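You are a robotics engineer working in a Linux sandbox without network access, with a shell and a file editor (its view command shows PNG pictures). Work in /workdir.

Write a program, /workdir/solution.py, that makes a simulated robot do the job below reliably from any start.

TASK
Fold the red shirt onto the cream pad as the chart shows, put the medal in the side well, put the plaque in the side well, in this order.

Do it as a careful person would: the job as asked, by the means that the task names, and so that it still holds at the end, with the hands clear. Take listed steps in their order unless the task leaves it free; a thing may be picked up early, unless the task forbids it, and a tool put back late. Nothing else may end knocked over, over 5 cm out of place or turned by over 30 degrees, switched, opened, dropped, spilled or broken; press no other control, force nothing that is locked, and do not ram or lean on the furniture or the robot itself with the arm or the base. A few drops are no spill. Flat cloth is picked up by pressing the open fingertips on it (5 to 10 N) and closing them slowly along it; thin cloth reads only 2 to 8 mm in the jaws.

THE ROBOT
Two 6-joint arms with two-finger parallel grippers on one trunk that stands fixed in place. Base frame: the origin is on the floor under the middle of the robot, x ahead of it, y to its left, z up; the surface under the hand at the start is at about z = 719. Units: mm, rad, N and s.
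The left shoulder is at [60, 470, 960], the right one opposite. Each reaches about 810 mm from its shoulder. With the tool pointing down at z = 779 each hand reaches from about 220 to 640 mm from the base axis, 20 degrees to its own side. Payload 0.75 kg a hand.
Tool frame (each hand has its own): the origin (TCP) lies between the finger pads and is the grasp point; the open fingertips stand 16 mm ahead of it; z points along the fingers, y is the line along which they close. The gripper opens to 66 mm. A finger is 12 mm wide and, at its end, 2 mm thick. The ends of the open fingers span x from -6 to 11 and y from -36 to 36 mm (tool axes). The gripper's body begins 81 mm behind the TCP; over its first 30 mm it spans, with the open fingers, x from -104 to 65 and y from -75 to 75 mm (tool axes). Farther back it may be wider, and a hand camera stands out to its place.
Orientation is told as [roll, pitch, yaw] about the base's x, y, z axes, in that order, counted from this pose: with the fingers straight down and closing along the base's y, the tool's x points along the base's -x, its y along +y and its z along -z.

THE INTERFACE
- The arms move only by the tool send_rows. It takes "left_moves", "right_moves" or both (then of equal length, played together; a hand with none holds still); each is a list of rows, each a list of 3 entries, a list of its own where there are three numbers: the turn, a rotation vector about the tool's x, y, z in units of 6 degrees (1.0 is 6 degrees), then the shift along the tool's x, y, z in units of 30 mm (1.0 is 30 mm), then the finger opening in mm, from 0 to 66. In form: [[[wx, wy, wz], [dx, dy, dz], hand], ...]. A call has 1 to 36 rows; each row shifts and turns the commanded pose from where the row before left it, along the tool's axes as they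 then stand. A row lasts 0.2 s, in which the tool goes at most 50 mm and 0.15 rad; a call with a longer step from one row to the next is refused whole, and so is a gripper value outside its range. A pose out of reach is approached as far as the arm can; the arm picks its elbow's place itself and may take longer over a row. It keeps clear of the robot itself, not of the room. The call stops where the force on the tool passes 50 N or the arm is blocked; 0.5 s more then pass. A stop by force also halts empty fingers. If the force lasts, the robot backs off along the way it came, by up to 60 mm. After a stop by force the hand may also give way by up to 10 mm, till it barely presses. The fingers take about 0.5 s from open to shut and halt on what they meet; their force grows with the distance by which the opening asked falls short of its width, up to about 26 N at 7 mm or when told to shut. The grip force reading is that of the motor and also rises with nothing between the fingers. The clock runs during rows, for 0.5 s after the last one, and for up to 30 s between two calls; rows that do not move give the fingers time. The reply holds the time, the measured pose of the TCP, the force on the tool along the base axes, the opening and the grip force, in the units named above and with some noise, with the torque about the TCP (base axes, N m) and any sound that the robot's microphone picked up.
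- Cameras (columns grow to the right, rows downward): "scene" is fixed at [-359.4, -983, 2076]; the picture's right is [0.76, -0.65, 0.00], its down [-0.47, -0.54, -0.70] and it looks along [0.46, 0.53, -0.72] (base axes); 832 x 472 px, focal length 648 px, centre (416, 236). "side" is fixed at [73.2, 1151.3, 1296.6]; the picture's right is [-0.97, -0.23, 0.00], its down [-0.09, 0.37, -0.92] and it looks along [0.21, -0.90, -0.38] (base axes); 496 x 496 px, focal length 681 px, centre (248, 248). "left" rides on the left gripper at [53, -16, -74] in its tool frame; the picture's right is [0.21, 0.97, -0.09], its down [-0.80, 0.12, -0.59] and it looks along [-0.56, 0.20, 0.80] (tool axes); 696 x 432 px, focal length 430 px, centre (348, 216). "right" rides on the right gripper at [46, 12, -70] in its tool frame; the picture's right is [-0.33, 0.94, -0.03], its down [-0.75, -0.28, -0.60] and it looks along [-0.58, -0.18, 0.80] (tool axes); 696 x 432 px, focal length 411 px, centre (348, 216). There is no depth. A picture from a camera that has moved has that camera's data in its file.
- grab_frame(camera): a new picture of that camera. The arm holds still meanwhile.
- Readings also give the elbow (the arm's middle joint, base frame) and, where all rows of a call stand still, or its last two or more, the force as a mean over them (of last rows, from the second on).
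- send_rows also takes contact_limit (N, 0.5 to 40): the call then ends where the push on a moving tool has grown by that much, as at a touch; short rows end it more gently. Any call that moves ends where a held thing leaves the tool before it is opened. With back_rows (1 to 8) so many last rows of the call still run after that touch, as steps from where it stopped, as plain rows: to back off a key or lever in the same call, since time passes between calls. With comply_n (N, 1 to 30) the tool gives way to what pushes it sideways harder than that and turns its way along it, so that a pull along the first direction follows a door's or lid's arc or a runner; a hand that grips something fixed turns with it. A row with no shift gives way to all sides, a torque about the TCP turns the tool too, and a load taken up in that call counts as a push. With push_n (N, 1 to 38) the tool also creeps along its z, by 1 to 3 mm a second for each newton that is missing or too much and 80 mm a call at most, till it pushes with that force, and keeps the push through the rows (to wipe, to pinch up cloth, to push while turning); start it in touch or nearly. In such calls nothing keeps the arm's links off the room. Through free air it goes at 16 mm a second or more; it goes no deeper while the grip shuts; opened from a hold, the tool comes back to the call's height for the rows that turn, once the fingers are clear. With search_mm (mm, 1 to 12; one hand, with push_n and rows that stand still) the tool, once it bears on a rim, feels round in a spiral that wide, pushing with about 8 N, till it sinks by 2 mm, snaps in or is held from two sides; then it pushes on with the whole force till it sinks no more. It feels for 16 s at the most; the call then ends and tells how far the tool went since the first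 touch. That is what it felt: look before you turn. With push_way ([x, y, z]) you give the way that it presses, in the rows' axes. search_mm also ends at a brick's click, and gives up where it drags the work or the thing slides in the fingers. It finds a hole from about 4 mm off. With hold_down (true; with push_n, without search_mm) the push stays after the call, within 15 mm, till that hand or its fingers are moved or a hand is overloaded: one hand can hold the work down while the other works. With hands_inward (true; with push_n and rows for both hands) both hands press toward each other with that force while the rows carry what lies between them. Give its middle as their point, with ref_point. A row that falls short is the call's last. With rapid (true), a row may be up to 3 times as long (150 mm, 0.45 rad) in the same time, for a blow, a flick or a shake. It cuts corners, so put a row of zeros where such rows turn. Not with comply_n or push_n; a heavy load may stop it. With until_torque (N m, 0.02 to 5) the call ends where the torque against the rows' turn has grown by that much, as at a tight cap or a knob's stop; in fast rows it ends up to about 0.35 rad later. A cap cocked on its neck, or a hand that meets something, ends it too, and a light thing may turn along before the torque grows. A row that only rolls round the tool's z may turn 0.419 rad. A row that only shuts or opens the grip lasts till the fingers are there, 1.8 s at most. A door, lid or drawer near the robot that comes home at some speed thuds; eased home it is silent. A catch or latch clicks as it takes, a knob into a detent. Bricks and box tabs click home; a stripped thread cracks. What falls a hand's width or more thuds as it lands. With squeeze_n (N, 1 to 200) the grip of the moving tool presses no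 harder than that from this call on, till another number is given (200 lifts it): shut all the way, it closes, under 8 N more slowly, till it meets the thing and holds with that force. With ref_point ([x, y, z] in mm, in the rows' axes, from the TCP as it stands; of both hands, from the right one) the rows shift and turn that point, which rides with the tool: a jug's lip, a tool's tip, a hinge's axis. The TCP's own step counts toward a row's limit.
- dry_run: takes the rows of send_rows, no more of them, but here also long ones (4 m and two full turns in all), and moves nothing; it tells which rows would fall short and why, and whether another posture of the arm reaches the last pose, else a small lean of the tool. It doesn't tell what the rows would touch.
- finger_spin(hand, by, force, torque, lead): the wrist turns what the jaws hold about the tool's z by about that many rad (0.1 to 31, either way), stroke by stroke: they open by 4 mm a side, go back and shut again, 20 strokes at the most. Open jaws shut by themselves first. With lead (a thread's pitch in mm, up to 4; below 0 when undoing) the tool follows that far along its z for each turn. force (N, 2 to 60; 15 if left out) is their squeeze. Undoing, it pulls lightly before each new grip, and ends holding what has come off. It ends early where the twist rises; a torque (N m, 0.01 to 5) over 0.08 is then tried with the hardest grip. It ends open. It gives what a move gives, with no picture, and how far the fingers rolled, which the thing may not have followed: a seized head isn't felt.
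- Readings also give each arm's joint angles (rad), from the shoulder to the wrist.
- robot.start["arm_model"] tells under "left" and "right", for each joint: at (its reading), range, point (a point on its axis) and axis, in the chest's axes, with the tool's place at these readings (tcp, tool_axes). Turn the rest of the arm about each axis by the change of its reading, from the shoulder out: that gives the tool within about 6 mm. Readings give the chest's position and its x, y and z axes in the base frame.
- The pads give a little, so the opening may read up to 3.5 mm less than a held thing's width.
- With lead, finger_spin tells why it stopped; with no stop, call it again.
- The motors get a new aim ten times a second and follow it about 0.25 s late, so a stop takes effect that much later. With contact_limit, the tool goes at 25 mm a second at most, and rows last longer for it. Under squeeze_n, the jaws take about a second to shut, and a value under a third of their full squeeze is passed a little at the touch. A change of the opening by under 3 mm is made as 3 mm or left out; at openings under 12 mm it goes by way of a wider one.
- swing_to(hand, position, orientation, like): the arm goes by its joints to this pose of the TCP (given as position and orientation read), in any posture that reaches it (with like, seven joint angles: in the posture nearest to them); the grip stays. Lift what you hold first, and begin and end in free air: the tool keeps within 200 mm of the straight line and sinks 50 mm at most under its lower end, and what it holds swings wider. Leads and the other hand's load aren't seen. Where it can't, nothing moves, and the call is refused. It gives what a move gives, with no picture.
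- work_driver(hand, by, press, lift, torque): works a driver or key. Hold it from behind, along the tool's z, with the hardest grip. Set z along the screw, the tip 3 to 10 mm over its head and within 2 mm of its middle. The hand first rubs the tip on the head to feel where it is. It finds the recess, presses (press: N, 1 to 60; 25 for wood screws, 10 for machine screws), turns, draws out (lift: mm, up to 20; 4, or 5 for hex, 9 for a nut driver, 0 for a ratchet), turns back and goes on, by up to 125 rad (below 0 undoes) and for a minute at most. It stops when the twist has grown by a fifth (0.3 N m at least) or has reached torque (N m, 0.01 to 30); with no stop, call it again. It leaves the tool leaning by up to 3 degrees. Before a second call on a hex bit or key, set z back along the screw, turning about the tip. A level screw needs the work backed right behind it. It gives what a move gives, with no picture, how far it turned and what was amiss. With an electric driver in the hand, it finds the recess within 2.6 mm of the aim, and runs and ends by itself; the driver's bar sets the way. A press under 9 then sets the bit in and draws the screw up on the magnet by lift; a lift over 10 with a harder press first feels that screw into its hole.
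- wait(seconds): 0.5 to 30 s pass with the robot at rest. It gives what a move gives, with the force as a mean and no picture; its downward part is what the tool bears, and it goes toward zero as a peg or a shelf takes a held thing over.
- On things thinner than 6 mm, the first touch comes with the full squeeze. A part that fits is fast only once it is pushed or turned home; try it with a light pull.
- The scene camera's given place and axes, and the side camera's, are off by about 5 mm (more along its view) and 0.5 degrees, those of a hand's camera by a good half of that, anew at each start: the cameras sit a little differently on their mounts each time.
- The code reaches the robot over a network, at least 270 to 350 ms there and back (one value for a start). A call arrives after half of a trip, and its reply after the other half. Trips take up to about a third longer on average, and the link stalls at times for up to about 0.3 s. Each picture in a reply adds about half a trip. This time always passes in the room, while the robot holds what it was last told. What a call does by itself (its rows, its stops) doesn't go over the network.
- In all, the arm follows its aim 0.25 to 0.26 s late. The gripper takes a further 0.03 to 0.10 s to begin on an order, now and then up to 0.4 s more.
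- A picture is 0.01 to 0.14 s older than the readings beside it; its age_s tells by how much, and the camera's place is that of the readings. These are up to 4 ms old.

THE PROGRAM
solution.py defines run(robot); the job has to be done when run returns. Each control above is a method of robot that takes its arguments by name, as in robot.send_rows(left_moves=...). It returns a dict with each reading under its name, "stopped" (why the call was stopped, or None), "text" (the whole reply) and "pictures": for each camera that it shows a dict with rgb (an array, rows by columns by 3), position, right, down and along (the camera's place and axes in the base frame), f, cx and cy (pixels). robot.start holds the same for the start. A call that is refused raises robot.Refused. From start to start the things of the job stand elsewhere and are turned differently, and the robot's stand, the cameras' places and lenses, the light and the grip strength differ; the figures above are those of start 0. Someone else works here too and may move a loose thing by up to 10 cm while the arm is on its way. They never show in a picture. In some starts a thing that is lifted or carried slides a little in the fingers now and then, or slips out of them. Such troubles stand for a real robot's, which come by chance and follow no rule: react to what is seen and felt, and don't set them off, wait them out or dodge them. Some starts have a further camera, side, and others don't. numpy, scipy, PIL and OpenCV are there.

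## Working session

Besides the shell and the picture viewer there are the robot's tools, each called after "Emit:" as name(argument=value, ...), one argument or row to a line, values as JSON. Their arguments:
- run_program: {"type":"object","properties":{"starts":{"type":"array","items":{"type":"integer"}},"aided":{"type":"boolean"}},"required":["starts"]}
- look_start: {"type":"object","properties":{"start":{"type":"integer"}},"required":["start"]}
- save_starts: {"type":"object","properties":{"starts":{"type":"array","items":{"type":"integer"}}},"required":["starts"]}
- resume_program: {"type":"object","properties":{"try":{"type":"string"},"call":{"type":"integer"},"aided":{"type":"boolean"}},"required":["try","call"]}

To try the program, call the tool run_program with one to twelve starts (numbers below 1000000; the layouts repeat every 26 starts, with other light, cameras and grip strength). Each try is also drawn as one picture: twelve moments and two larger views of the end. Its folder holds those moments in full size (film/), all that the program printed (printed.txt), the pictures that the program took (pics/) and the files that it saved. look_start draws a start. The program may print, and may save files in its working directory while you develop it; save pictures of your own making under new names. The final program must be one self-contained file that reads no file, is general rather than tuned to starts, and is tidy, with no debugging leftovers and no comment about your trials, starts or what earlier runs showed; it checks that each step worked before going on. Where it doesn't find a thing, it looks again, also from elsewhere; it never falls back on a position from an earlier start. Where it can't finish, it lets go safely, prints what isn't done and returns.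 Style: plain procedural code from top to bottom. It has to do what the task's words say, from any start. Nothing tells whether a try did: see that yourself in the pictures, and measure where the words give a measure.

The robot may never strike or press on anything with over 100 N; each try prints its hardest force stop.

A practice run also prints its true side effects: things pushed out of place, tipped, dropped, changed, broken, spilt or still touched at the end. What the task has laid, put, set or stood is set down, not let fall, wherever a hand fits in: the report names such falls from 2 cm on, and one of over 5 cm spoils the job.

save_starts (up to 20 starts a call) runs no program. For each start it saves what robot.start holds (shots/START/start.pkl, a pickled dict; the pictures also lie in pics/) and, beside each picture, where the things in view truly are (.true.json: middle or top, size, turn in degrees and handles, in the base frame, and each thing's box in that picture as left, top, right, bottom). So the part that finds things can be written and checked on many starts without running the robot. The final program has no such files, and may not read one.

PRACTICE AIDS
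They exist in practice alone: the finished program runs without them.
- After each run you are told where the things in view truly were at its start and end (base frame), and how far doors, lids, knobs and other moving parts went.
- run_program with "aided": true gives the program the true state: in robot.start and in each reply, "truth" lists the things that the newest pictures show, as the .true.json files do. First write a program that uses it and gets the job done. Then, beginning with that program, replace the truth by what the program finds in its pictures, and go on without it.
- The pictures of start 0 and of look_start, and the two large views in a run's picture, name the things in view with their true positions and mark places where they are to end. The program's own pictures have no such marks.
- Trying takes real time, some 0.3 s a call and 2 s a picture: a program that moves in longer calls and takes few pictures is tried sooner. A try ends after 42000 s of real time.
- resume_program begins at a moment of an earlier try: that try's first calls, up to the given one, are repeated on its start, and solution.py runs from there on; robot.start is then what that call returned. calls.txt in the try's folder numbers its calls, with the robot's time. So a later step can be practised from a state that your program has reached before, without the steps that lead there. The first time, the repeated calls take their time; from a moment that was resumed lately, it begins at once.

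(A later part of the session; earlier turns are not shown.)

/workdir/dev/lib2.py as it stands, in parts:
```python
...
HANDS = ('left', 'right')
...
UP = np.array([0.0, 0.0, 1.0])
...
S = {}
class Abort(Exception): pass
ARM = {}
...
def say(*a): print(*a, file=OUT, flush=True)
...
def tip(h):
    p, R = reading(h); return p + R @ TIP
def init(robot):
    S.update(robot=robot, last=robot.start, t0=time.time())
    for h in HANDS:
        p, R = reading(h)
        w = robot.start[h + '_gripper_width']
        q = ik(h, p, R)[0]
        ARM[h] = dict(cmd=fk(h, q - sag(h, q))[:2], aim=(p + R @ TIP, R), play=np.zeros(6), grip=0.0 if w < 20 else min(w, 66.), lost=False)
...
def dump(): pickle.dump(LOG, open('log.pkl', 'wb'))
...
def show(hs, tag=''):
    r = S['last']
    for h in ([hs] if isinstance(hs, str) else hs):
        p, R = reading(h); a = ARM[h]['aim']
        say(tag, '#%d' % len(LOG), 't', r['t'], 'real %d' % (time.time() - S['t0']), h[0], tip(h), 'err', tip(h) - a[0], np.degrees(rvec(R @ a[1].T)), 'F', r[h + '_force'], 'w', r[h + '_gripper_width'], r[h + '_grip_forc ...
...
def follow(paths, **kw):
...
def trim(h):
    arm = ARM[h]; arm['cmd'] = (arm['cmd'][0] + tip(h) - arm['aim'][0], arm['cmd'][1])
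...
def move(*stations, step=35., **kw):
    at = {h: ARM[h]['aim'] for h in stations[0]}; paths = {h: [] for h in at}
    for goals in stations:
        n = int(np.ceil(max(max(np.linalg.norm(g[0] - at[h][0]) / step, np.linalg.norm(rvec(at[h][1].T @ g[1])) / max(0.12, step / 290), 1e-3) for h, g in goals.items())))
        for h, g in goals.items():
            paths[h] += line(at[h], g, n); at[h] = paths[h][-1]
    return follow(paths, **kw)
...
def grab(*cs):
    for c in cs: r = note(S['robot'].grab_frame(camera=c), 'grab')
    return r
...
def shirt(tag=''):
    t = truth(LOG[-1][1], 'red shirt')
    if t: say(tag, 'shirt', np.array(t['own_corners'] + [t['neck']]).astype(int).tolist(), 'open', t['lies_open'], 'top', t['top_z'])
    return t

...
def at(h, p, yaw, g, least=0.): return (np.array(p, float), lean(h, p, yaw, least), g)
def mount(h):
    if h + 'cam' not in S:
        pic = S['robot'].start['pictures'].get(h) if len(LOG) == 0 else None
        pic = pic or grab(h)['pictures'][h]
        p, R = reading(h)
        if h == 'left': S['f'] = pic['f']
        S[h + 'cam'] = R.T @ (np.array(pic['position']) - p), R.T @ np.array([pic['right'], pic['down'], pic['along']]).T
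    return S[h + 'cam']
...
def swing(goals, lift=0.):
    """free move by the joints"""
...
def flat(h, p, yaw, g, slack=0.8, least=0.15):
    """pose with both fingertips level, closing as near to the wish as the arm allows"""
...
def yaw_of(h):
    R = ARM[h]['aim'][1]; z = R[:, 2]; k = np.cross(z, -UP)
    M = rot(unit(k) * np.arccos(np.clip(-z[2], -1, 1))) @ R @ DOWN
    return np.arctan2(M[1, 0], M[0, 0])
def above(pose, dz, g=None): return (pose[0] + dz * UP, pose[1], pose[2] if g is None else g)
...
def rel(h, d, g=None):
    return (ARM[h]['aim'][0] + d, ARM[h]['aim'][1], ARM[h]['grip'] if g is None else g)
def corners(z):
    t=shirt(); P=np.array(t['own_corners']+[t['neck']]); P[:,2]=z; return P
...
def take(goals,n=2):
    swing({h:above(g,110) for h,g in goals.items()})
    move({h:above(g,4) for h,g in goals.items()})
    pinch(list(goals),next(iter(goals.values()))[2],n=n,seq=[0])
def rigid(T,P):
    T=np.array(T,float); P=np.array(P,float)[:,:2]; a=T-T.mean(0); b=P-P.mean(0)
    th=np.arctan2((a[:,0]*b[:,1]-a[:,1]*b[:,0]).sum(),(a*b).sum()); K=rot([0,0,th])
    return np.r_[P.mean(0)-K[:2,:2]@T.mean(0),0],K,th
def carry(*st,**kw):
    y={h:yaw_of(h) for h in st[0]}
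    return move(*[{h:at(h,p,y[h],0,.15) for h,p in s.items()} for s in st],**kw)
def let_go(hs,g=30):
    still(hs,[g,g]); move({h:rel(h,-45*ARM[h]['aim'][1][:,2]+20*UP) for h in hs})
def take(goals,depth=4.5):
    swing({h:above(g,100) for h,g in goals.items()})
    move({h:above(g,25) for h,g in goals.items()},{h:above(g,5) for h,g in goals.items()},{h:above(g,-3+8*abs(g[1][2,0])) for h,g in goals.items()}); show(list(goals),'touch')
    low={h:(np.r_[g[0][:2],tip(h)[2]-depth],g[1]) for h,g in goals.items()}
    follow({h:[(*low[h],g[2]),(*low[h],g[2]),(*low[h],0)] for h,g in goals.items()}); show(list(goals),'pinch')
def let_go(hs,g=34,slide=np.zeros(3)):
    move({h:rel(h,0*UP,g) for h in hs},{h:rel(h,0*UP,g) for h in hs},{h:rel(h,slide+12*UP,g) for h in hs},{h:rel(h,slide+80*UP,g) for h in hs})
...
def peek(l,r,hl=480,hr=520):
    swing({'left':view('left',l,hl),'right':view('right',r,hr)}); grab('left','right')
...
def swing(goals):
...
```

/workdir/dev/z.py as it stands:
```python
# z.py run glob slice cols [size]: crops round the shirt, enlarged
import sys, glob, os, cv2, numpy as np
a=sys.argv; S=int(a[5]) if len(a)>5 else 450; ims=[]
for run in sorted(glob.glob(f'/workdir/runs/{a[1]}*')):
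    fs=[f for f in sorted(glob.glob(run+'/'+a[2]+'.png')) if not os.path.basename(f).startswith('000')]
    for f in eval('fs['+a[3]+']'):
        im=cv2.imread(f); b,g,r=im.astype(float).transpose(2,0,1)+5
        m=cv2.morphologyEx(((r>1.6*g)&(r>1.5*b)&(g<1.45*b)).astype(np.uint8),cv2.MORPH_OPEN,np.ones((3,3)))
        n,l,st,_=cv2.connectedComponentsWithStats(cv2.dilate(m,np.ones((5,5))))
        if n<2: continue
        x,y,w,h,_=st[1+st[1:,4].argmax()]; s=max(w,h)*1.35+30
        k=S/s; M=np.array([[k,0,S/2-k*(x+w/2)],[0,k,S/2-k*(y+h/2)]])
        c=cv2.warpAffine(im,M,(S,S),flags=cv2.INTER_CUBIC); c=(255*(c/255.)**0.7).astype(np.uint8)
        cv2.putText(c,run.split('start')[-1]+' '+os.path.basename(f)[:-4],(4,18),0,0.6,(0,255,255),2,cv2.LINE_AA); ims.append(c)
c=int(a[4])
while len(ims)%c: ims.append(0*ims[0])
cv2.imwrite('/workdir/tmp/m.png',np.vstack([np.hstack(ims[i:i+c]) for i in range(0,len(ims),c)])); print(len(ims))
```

View /workdir/tmp/m.png

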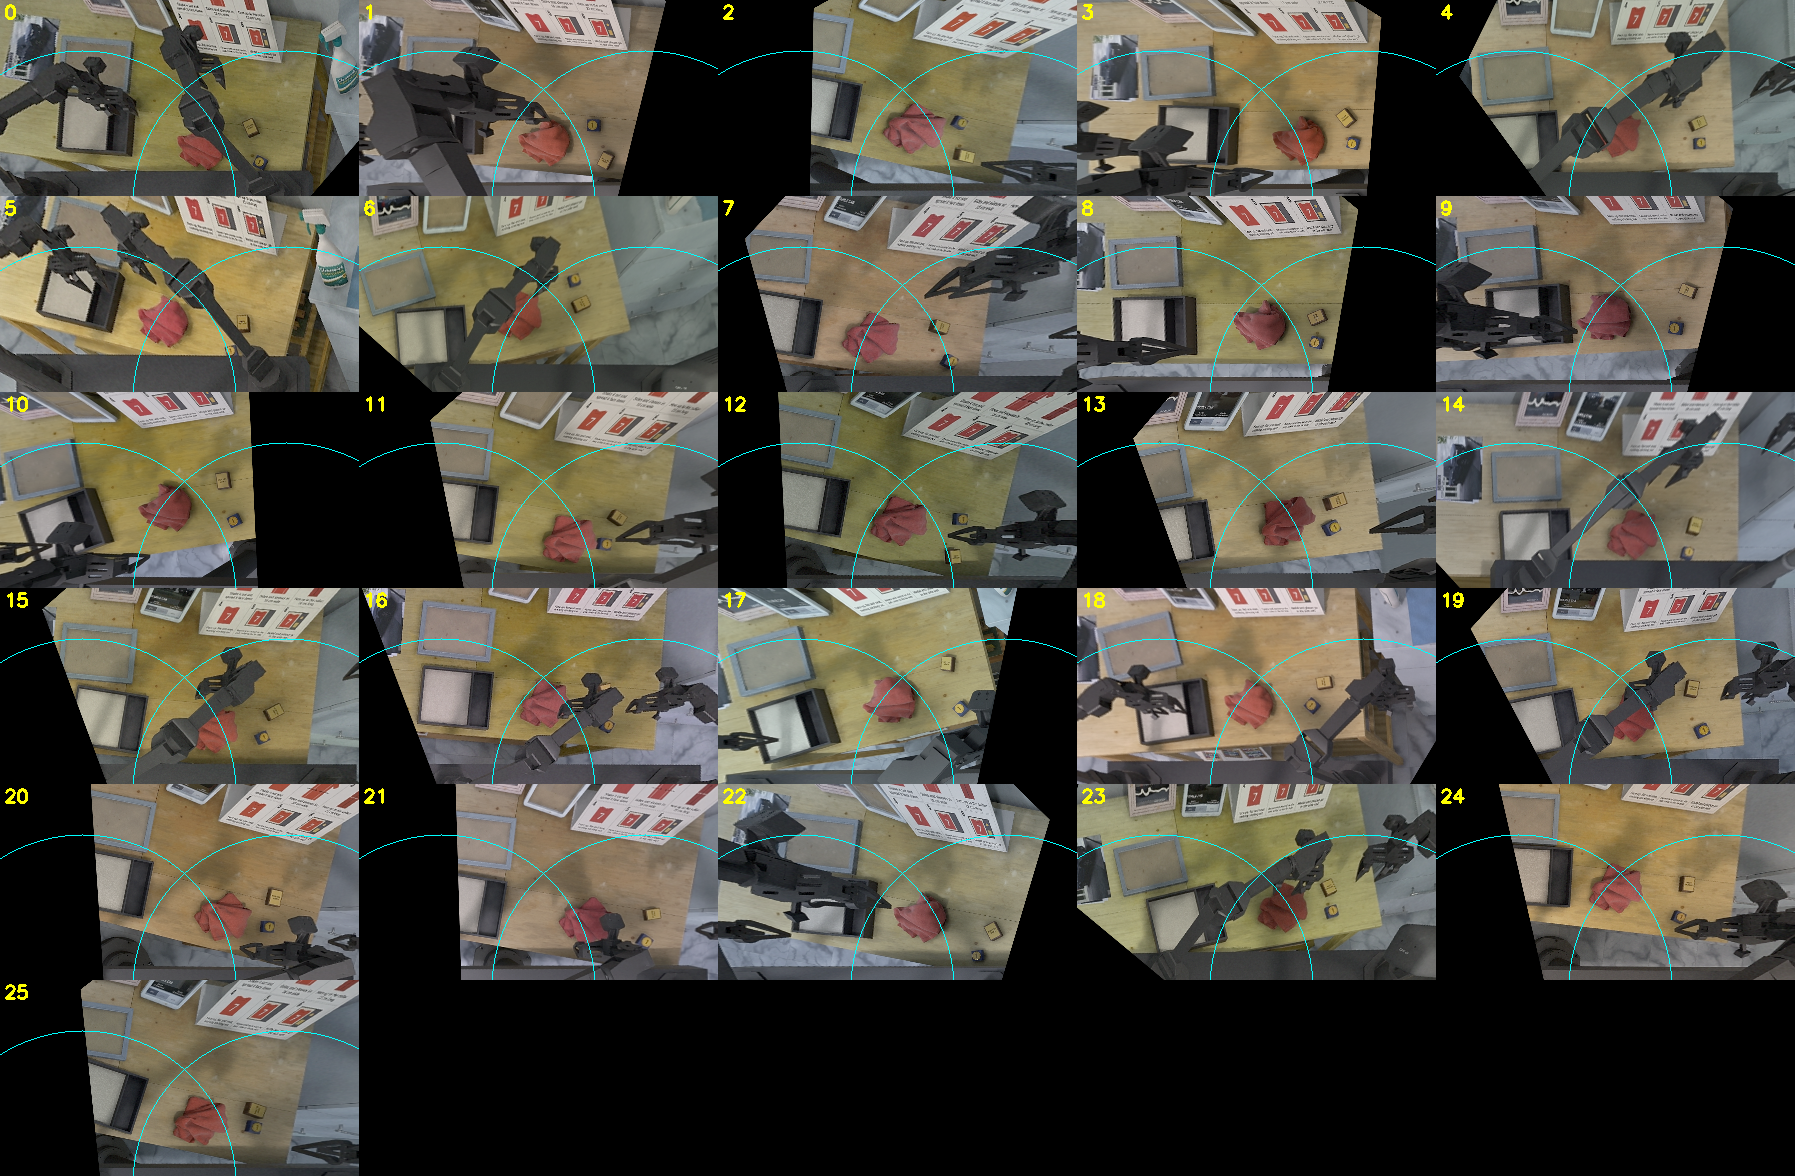

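```bash
cd /workdir && cat runs/020_start8/calls.txt | head -30 | cut -c1-120; cat > dev/f11.py <<'EOF'
def run_(robot):
    init(robot); mount('left'); mount('right'); z=724
    if ARM['left']['grip']==0: let_go(HANDS)
    grab('side'); C,D,B,A,N=corners(z)
    o,K,th=rigid([[150,0],[245,330],[-150,0],[-245,330]],[C,A,D,B]); o[2]=z; say('frame',o,th,[(K.T@(p-o))[:2] for p in (C,D,B,A,N)])
    take({'right':flat('right',A+K@[-18,-8,0],th-np.pi/2-.45,36),'left':flat('left',C+K@[-10,16,0],th-np.pi/2,36)})
    yl,yr=yaw_of('left'),yaw_of('right'); turn=np.pi-th
    xf=290; yh=140; ft=137; fh=50; sep=305
    def side(xl,zl,xr,zr): return {'left':at('left',[xf+xl,yh-16,z+zl],yl+turn,0,.3),'right':at('right',[xf+xr,yh-16-sep,z+zr],yr+turn,0,.3)}
    def tilt(c,ang,el,k):
        d=315*np.array([np.cos(ang)*np.cos(el),np.sin(ang)*np.cos(el),-np.sin(el)])
        return {'left':at('left',c,yl+turn*k,0,.3),'right':at('right',np.array(c)+d,yr+turn*k,0,.3)}
    move({'left':at('left',ARM['left']['aim'][0]+K@[-30,30,140],yl,0,.3),'right':at('right',ARM['right']['aim'][0]+K@[-70,0,70],yr,0,.3)},tilt([500,150,z+400],-2.2,.4,.5),tilt([420,130,z+540],-1.6,.6,1)); show(HANDS); shirt(); grab('side','scene')
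    move(side(260,fh+390,260,ft+370)); show(HANDS); shirt(); grab('side','scene')
    move(side(390,fh+360,390,ft+360),side(345,fh+320,345,ft+320),side(40,fh+45,40,ft+45),side(-30,fh+5,-62,ft+5)); shirt()
    carry(*[{h:np.array([xf-k-(f-k)*np.cos(t),yh-v,z+14+.7*(f-k)*np.sin(t)]) for h,f,v,k in(('right',ft-8,16+sep+5,12),('left',fh-8,16,5))} for t in np.radians([68,95,125,155,180])]); show(HANDS); shirt()
    let_go(HANDS,slide=np.array([5,0,0])); peek([420,60,z],[430,-150,z]); shirt()
    dump()
EOF
cat dev/lib2.py dev/f11.py > solution.py
```

```text
1 2.1 s send_rows
2 3.6 s send_rows
3 5.5 s send_rows
4 7.6 s send_rows
5 9.7 s send_rows
6 10.8 s send_rows
7 13.4 s send_rows
8 14.9 s send_rows
9 16.8 s send_rows
10 19.1 s send_rows
11 21.1 s send_rows
12 22.2 s send_rows
13 24.3 s send_rows
14 26.1 s send_rows
15 28.2 s send_rows
16 31.4 s send_rows
17 34.4 s send_rows
18 36.3 s send_rows
19 39.0 s send_rows
20 47.1 s send_rows
21 49.2 s send_rows
22 51.4 s send_rows
23 53.4 s send_rows
24 59.9 s send_rows
25 63.2 s send_rows
26 65.2 s send_rows
27 69.1 s send_rows
28 69.5 s grab_frame
29 70.0 s grab_frame
30 72.2 s send_rows
```

Emit:
resume_program(
  try="020_start8",
  call=21,
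  aided=true,
)

```text
start 8: the program ran to its end; ended at 86 s after 19 calls; force stops 0; side effects: none; picture: runs/034_start8/film.png
truly, at the start (base frame, mm): red shirt middle [399.0, -20.0, 746.0], its own corners (two of the hem, then the upper outer ends) [[344.0, -24.0, 727.0], [405.0, -16.0, 726.0], [408.0, -90.0, 726.0], [400.0, 103.0, 726.0]], the middle of its top edge [455.0, -4.0, 726.0], 22% lying open; medal middle [324.0, -254.0, 735.0], turned -107.0 degrees; side well top [395.0, 351.0, 730.0], turned -89.0 degrees; plaque middle [437.0, -257.0, 733.0], turned -157.0 degrees; shadow box middle [392.0, 461.0, 740.0], turned -89.0 degrees
truly, at the end (base frame, mm): red shirt middle [458.0, -191.0, 740.0], its own corners (two of the hem, then the upper outer ends) [[412.0, -257.0, 726.0], [583.0, -121.0, 727.0], [643.0, -160.0, 727.0], [396.0, -193.0, 757.0]], the middle of its top edge [413.0, -98.0, 726.0], 37% lying open; medal middle [287.0, -383.0, 735.0], turned -106.0 degrees; side well top [395.0, 351.0, 730.0], turned -89.0 degrees; plaque middle [371.0, -395.0, 733.0], turned -155.0 degrees
truly, parts that move: white frame strut turns from 0 (shut) to 38 (open) degrees: 38.4 at the start, 38.4 to 38.4 on the way, 38.4 at the end
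```

```bash
cd /workdir && cat runs/034_start8/out.txt | cut -c1-220; python3 dev/z.py 034 'pics/*' ':' 4 420
```

```text
 shirt [[612, 168, 726], [720, -111, 736], [509, -296, 737], [292, 120, 731], [495, -39, 731]] open 0.7 top 760.0
frame [682.8  39.9 724. ] 2.0068211832552407 [array([146. ,  10.1]), array([-152.5,   30. ]), array([-231.1,  299.4]), array([237.6, 320.4]), array([  7.8, 203.6])]
swing 34.210911083195924 [['left'], ['right']] 71.13990742072514
touch #6 t 59.0 real 9 r [309.  113.6 734. ] err [ 2.2  6.5 10.9] [ 0.4 -0.7  0.6] F [-2.7, -5.0, 2.0] w 34.4 0.2 
touch #6 t 59.0 real 9 l [606.  148.2 736. ] err [ 4.3 -3.9 12.6] [-0.9 -1.   0.3] F [-5.1, 3.2, 1.2] w 37.0 0.1 
pinch #7 t 61.7 real 26 r [309.8 112.9 737.5] err [2.9 5.8 8. ] [ 0.4 -0.8  0.5] F [1.8, 5.9, -0.1] w 2.3 28.9 
pinch #7 t 61.7 real 26 l [605.1 149.5 740.9] err [ 3.4 -2.7  9.4] [-0.4 -0.6  0.2] F [2.5, -1.4, 0.0] w 0.0 23.0 
 #8 t 66.4 real 56 l [ 417.2  134.1 1275. ] err [-2.8  4.1 11. ] [-1.2 -0.9  0.2] F [-0.2, 1.7, -1.8] w 0.0 22.1 
 #8 t 66.4 real 56 r [ 415.9 -127.9 1091.5] err [3.5 2.  5.4] [ 0.2 -0.3 -0.3] F [-3.4, -2.0, -2.5] w 2.1 29.1 
 shirt [[390, -138, 746], [572, -9, 736], [552, -280, 726], [415, -139, 1083], [463, -110, 859]] open 0.27 top 1099.0
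 #11 t 69.8 real 77 l [ 548.1  124.8 1172.5] err [-1.9  0.8  8.5] [-0.6 -0.8 -0.3] F [-5.0, 2.8, -3.6] w 0.0 22.4 
 #11 t 69.8 real 77 r [ 551.4 -179.  1239.8] err [1.4 2.  8.8] [ 0.1 -0.6  0.2] F [-4.5, -2.1, -4.4] w 2.1 28.9 
 shirt [[613, -257, 908], [542, -196, 742], [627, -136, 785], [553, -187, 1228], [524, -144, 1009]] open 0.15 top 1243.0
 shirt [[412, -257, 727], [583, -121, 727], [643, -160, 727], [232, -193, 864], [409, -99, 739]] open 0.39 top 879.0
 #15 t 79.2 real 131 l [324.6 118.7 743.9] err [ 2.6 -5.3  5.9] [-0.7 -0.7 -0.4] F [-3.3, 1.9, 1.0] w 0.0 22.2 
 #15 t 79.2 real 131 r [ 400.4 -183.9  745. ] err [5.4 2.1 7. ] [ 0.3 -0.4  0.1] F [-2.8, -1.9, 1.4] w 2.1 29.3 
 shirt [[412, -257, 726], [583, -121, 727], [643, -160, 727], [396, -199, 742], [413, -99, 726]] open 0.36 top 768.0
 shirt [[412, -257, 726], [583, -121, 727], [643, -160, 727], [396, -193, 757], [413, -98, 726]] open 0.37 top 779.0
12
```

View /workdir/tmp/m.png

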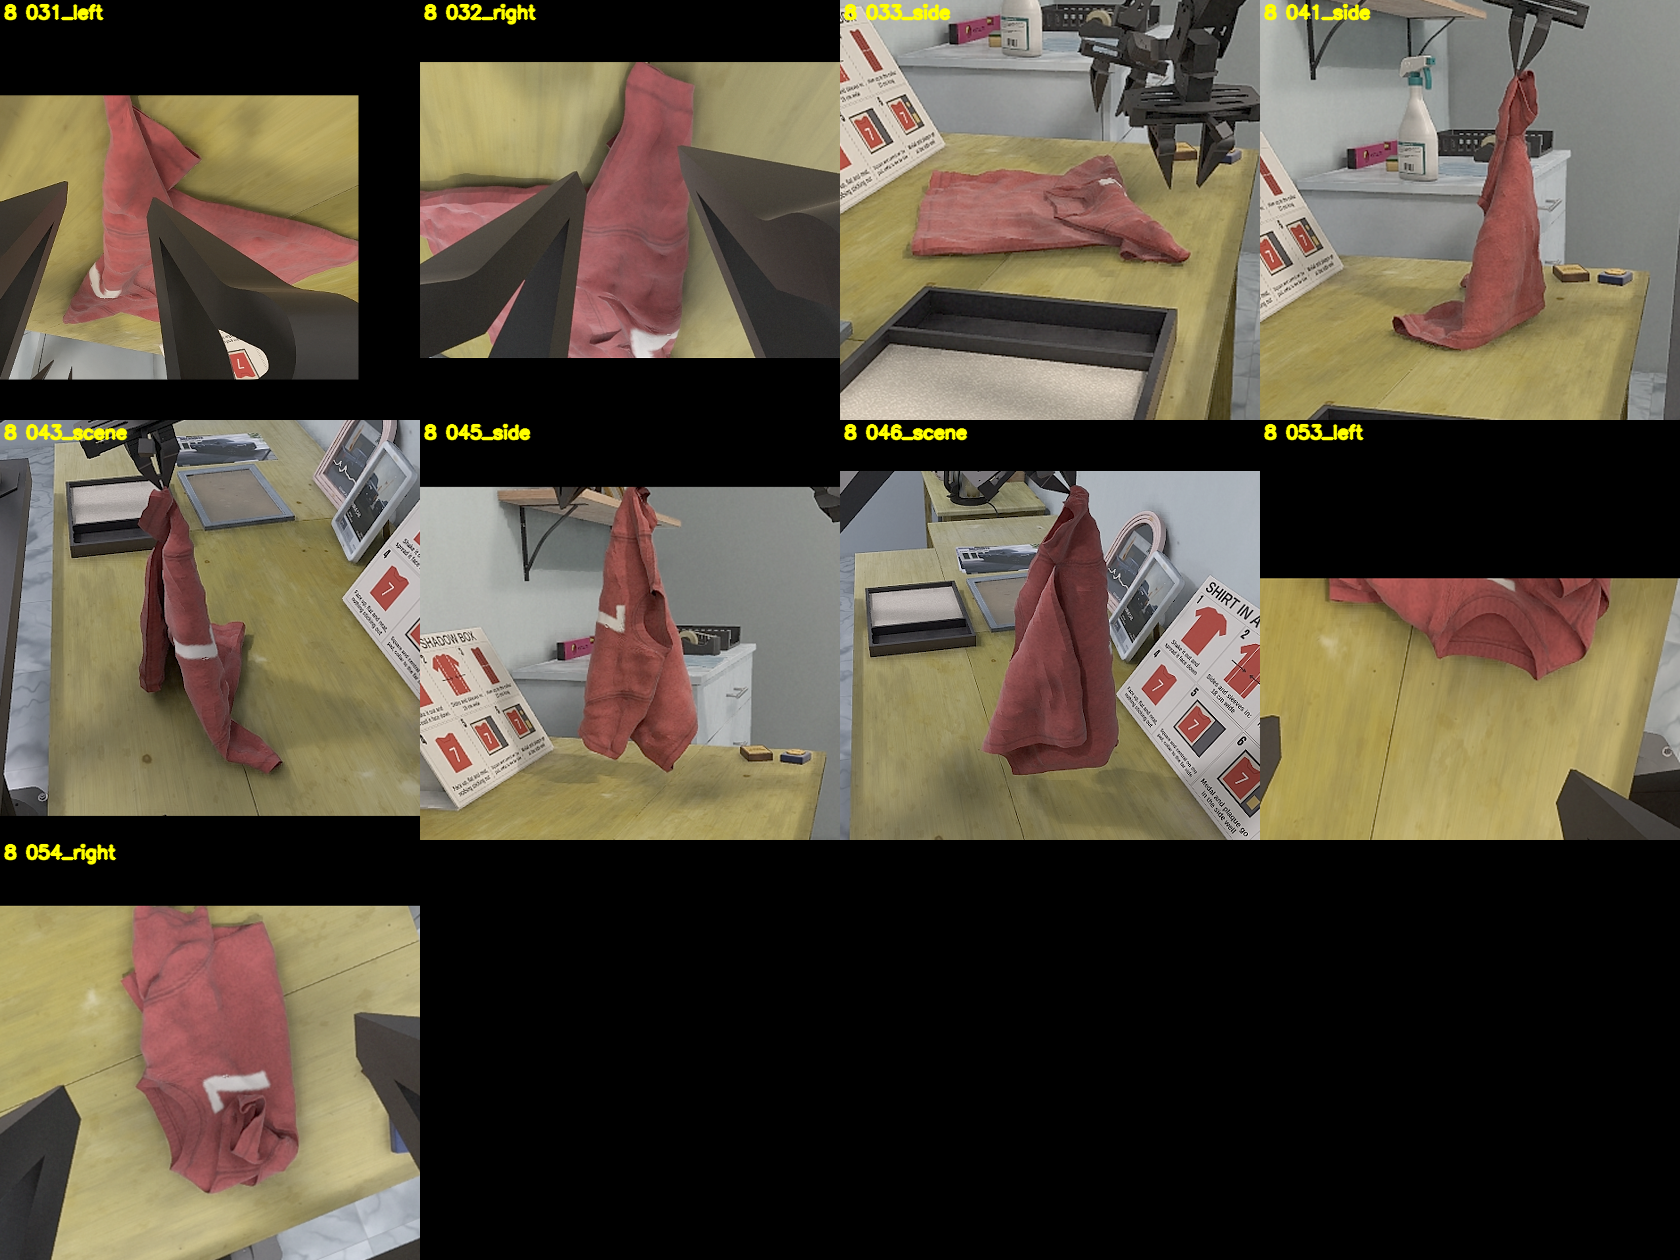

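```bash
cd /workdir && cat >> dev/lib2.py <<'EOF'
def take(goals,depth=6.5):
    swing({h:above(g,100) for h,g in goals.items()})
    move({h:above(g,45) for h,g in goals.items()},{h:above(g,28) for h,g in goals.items()})
    for h in goals: trim(h)
    move({h:above(g,8) for h,g in goals.items()},{h:above(g,-3+8*abs(g[1][2,0])) for h,g in goals.items()}); show(list(goals),'touch')
    for k in range(4):
        todo={h:rel(h,-5*UP) for h in goals if tip(h)[2]-ARM[h]['aim'][0][2]<2.5}
        if not todo: break
        move(todo); show(list(todo),'touch')
    low={h:(np.r_[g[0][:2],tip(h)[2]-depth],g[1]) for h,g in goals.items()}
    follow({h:[(*low[h],g[2]),(*low[h],g[2]),(*low[h],0)] for h,g in goals.items()}); show(list(goals),'pinch')
    if min(S['last'][h+'_gripper_width'] for h in goals)<.5: raise Abort()
EOF
cat dev/lib2.py dev/f11.py > solution.py
```

```text
(no output)
```

Emit:
resume_program(
  try="020_start8",
  call=21,
  aided=true,
)

```text
start 8: the program ran to its end; ended at 91 s after 20 calls; force stops 0; side effects: none; picture: runs/035_start8/film.png
truly, at the start (base frame, mm): red shirt middle [399.0, -20.0, 746.0], its own corners (two of the hem, then the upper outer ends) [[344.0, -24.0, 727.0], [405.0, -16.0, 726.0], [408.0, -90.0, 726.0], [400.0, 103.0, 726.0]], the middle of its top edge [455.0, -4.0, 726.0], 22% lying open; medal middle [324.0, -254.0, 735.0], turned -107.0 degrees; side well top [395.0, 351.0, 730.0], turned -89.0 degrees; plaque middle [437.0, -257.0, 733.0], turned -157.0 degrees; shadow box middle [392.0, 461.0, 740.0], turned -89.0 degrees
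truly, at the end (base frame, mm): red shirt middle [416.0, -84.0, 732.0], its own corners (two of the hem, then the upper outer ends) [[337.0, 134.0, 738.0], [535.0, 119.0, 734.0], [618.0, -205.0, 739.0], [449.0, -179.0, 748.0]], the middle of its top edge [414.0, -127.0, 730.0], 62% lying open; medal middle [287.0, -383.0, 735.0], turned -106.0 degrees; side well top [395.0, 351.0, 730.0], turned -89.0 degrees; plaque middle [371.0, -395.0, 733.0], turned -155.0 degrees
truly, parts that move: white frame strut turns from 0 (shut) to 38 (open) degrees: 38.4 at the start, 38.4 to 38.4 on the way, 38.4 at the end
```

```bash
cd /workdir && cat runs/035_start8/out.txt | cut -c1-170; python3 dev/z.py 035 'pics/*' '3:' 3 450
```

```text
 shirt [[612, 168, 726], [720, -111, 736], [509, -296, 737], [292, 120, 731], [495, -39, 731]] open 0.7 top 760.0
frame [682.8  39.9 724. ] 2.0068211832552407 [array([146. ,  10.1]), array([-152.5,   30. ]), array([-231.1,  299.4]), array([237.6, 320.4]), array([  7.8, 203.6])]
swing 34.210911083195924 [['left'], ['right']] 71.13990742072514
touch #7 t 60.0 real 11 r [309.4 112.6 733.2] err [ 2.5  5.5 10. ] [ 1.  -1.2  0.5] F [-3.0, -5.6, 6.0] w 34.4 0.3 
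touch #7 t 60.0 real 11 l [605.6 149.2 730. ] err [ 3.9 -3.   6.5] [-1.1 -1.5  0.3] F [-3.5, 2.8, 3.6] w 37.0 0.0 
pinch #8 t 62.3 real 30 r [311.7 111.5 734.1] err [4.8 4.4 7.4] [ 1.1 -1.2  0.1] F [1.6, 5.4, 1.8] w 2.5 29.1 
pinch #8 t 62.3 real 30 l [606.6 148.6 730.7] err [ 4.8 -3.6  7.2] [-1.2 -1.5  0.4] F [-5.4, 2.9, 4.0] w 2.5 29.1 
 #9 t 67.2 real 62 l [ 414.3  133.2 1260.3] err [-5.7  3.2 -3.7] [-0.9 -0.7 -0.2] F [-0.6, -0.4, -3.4] w 2.5 28.9 
 #9 t 67.2 real 62 r [ 410.5 -128.6 1088.7] err [-1.9  1.2  2.6] [ 0.3 -0.5  0.3] F [-2.1, -0.2, -0.5] w 2.3 28.9 
 shirt [[417, 140, 1252], [339, 125, 986], [445, 90, 775], [404, -139, 1083], [450, -62, 899]] open 0.15 top 1270.0
 #12 t 70.3 real 79 l [ 546.3  125.9 1162. ] err [-3.7  1.9 -2. ] [-0.6 -0.5 -0.2] F [-4.0, 2.3, -3.3] w 2.5 28.8 
 #12 t 70.3 real 79 r [ 548.  -181.4 1231.8] err [-2.  -0.4  0.8] [-0.  -0.6  0.3] F [-3.2, -1.8, -3.0] w 2.3 28.8 
 shirt [[550, 134, 1154], [589, 104, 876], [599, -169, 780], [543, -189, 1220], [636, -146, 1018]] open 0.16 top 1233.0
 shirt [[267, 134, 766], [536, 119, 734], [619, -204, 739], [226, -194, 860], [416, -128, 741]] open 0.73 top 871.0
 #16 t 79.8 real 142 l [322.9 119.9 734.9] err [ 0.9 -4.1 -3.1] [-0.8 -0.6 -0.3] F [-2.0, 2.2, 3.0] w 2.5 28.9 
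 #16 t 79.8 real 142 r [ 399.6 -184.7  741.4] err [4.6 1.3 3.4] [ 0.2 -0.8  0.5] F [-2.2, -0.4, 2.9] w 2.3 29.8 
 shirt [[326, 131, 729], [536, 119, 734], [618, -204, 739], [392, -197, 741], [414, -127, 730]] open 0.61 top 761.0
 shirt [[337, 134, 738], [535, 119, 734], [618, -205, 739], [449, -179, 748], [414, -127, 730]] open 0.62 top 761.0
6
```

View /workdir/tmp/m.png

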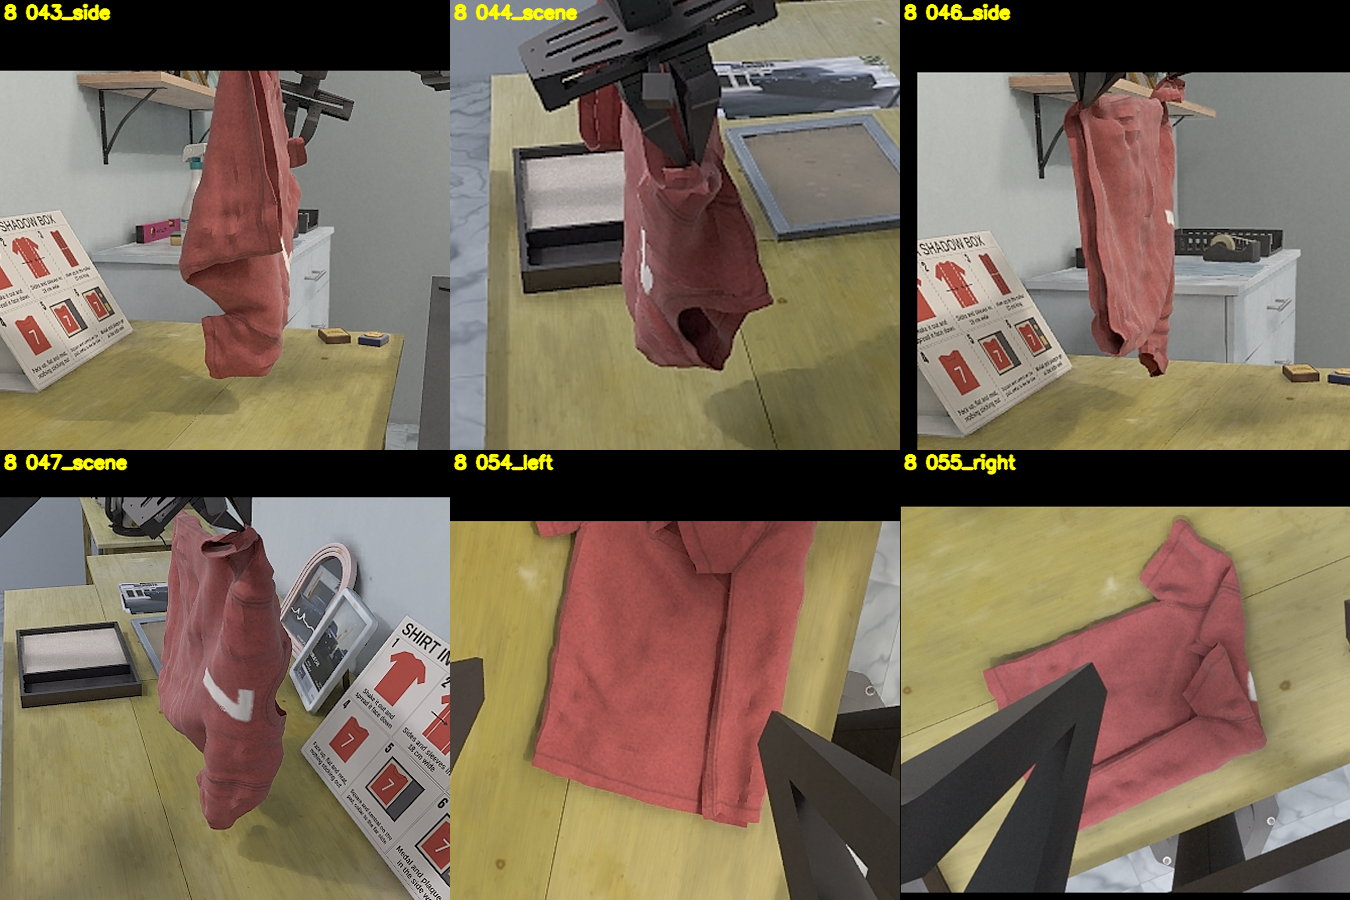

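```bash
cd /workdir && cat > dev/f12.py <<'EOF'
def run_(robot):
    init(robot); mount('left'); mount('right'); z=724
    grab('side'); C,D,B,A,N=corners(z)
    o,K,th=rigid([[150,0],[245,330],[-150,0],[-245,330]],[C,A,D,B]); o[2]=z; say('frame',o,th,[(K.T@(p-o))[:2] for p in (C,D,B,A,N)])
    take({'right':flat('right',A+K@[-18,-8,0],th-np.pi/2-.45,36),'left':flat('left',C+K@[-10,16,0],th-np.pi/2,36)})
    yl,yr=yaw_of('left'),yaw_of('right'); turn=np.pi-th
    xf=290; yh=140; ft=137; fh=50; sep=305
    def side(xl,zl,xr,zr,tw=0): return {'left':at('left',[xf+xl,yh-16,z+zl],yl+turn,0,.3),'right':at('right',[xf+xr,yh-16-sep,z+zr],yr+turn-tw,0,.3)}
    def tilt(c,ang,el,k,tw=0):
        d=320*np.array([np.cos(ang)*np.cos(el),np.sin(ang)*np.cos(el),-np.sin(el)])
        return {'left':at('left',c,yl+turn*k,0,.3),'right':at('right',np.array(c)+d,yr+turn*k-tw,0,.3)}
    move({'left':at('left',ARM['left']['aim'][0]+K@[-30,30,140],yl,0,.3),'right':at('right',ARM['right']['aim'][0]+K@[-70,0,70],yr,0,.3)},tilt([500,150,z+400],-2.2,.4,.5,.6),tilt([420,130,z+540],-1.6,.6,1,1.6)); show(HANDS); shirt(); grab('side','scene')
    move(tilt([480,130,z+480],-1.57,0,1,1.6)); shirt(); grab('side','scene')
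    move(side(260,fh+390,260,ft+370,1.6)); show(HANDS); shirt(); grab('side','scene')
    move(side(260,fh+390,260,ft+370,2.8)); show(HANDS); shirt(); grab('side','scene')
    move(side(390,fh+390,390,ft+360,2.8),side(345,fh+350,345,ft+320,2.8),side(40,fh+55,40,ft+45,1.6),side(-30,fh+5,-62,ft+5)); shirt()
    carry(*[{h:np.array([xf-k-(f-k)*np.cos(t),yh-v,z+14+.7*(f-k)*np.sin(t)]) for h,f,v,k in(('right',ft-8,16+sep+5,12),('left',fh-8,16,5))} for t in np.radians([68,95,125,155,180])]); show(HANDS); shirt()
    let_go(HANDS,slide=np.array([5,0,0])); peek([420,60,z],[430,-150,z]); shirt()
    dump()
EOF
cat dev/lib2.py dev/f12.py > solution.py
```

```text
(no output)
```

Emit:
resume_program(
  try="020_start8",
  call=21,
  aided=true,
)

```text
start 8: the program ran to its end; ended at 99 s after 26 calls; force stops 0; side effects: none; picture: runs/036_start8/film.png
truly, at the start (base frame, mm): red shirt middle [399.0, -20.0, 746.0], its own corners (two of the hem, then the upper outer ends) [[344.0, -24.0, 727.0], [405.0, -16.0, 726.0], [408.0, -90.0, 726.0], [400.0, 103.0, 726.0]], the middle of its top edge [455.0, -4.0, 726.0], 22% lying open; medal middle [324.0, -254.0, 735.0], turned -107.0 degrees; side well top [395.0, 351.0, 730.0], turned -89.0 degrees; plaque middle [437.0, -257.0, 733.0], turned -157.0 degrees; shadow box middle [392.0, 461.0, 740.0], turned -89.0 degrees
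truly, at the end (base frame, mm): red shirt middle [416.0, -85.0, 732.0], its own corners (two of the hem, then the upper outer ends) [[336.0, 132.0, 738.0], [511.0, 140.0, 726.0], [624.0, -159.0, 733.0], [384.0, -193.0, 765.0]], the middle of its top edge [405.0, -280.0, 726.0], 71% lying open; medal middle [287.0, -383.0, 735.0], turned -106.0 degrees; side well top [395.0, 351.0, 730.0], turned -89.0 degrees; plaque middle [371.0, -395.0, 733.0], turned -155.0 degrees
truly, parts that move: white frame strut turns from 0 (shut) to 38 (open) degrees: 38.4 at the start, 38.4 to 38.4 on the way, 38.4 at the end
```

```bash
cd /workdir && grep shirt runs/036_start8/out.txt | cut -c1-170; python3 dev/z.py 036 'pics/*' '3:' 4 420
```

```text
 shirt [[612, 168, 726], [720, -111, 736], [509, -296, 737], [292, 120, 731], [495, -39, 731]] open 0.7 top 760.0
 shirt [[417, 141, 1252], [350, 149, 986], [430, 75, 781], [401, -128, 1081], [460, -43, 890]] open 0.16 top 1272.0
 shirt [[477, 139, 1195], [475, 186, 923], [522, -81, 766], [468, -183, 1197], [516, -221, 976]] open 0.16 top 1214.0
 shirt [[548, 136, 1156], [548, 132, 876], [582, -160, 769], [541, -174, 1220], [625, -232, 1011]] open 0.15 top 1231.0
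 shirt [[548, 136, 1157], [527, 138, 877], [541, -152, 769], [551, -169, 1233], [528, -249, 1008]] open 0.15 top 1239.0
 shirt [[264, 134, 767], [512, 140, 726], [624, -159, 734], [225, -195, 859], [390, -270, 726]] open 0.82 top 872.0
 shirt [[327, 131, 731], [512, 140, 726], [624, -159, 733], [392, -199, 742], [403, -279, 726]] open 0.7 top 767.0
 shirt [[336, 132, 738], [511, 140, 726], [624, -159, 733], [384, -193, 765], [405, -280, 726]] open 0.71 top 774.0
12
```

View /workdir/tmp/m.png

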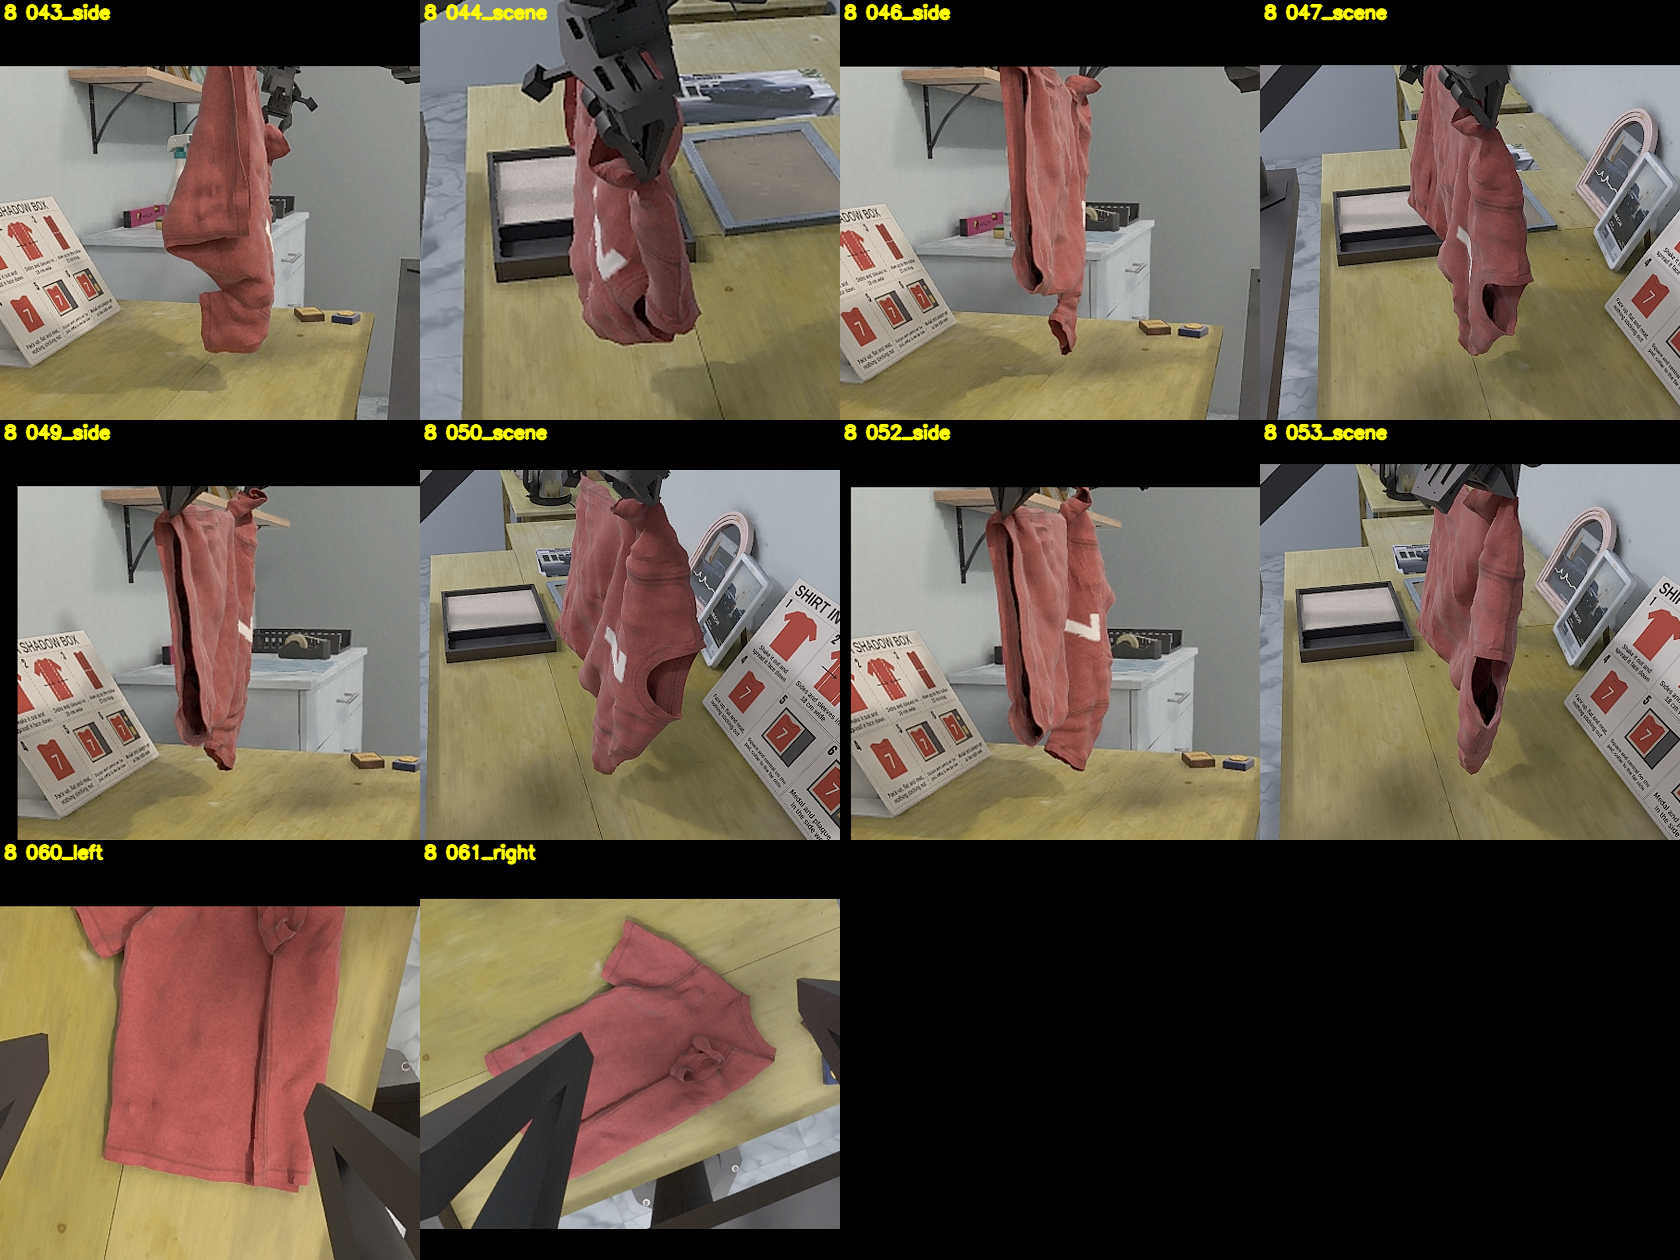

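```bash
cd /workdir && cat runs/036_start8/calls.txt | tail -28 | tr '\n' ';'; python3 -c "
import cv2,numpy as np
a=cv2.imread('runs/036_start8/pics/061_right.png'); print(a.shape)
a=(255*(a/255.)**.7).astype(np.uint8)
cv2.imwrite('tmp/m.png',cv2.resize(a,None,fx=2,fy=2,interpolation=cv2.INTER_CUBIC))"
```

```text
20 47.1 s send_rows;21 49.2 s send_rows;22 49.5 s grab_frame;23 50.0 s grab_frame;24 50.6 s grab_frame;25 54.1 s send_rows;26 57.2 s send_rows;27 58.7 s send_rows;28 59.9 s send_rows;29 62.2 s send_rows;30 66.9 s send_rows;31 67.3 s grab_frame;32 67.8 s grab_frame;33 70.0 s send_rows;34 70.3 s grab_frame;35 70.9 s grab_frame;36 72.5 s send_rows;37 72.9 s grab_frame;38 73.4 s grab_frame;39 76.5 s send_rows;40 76.8 s grab_frame;41 77.4 s grab_frame;42 85.6 s send_rows;43 88.5 s send_rows;44 95.1 s send_rows;45 98.0 s send_rows;46 98.3 s grab_frame;47 98.8 s grab_frame;(432, 696, 3)
```

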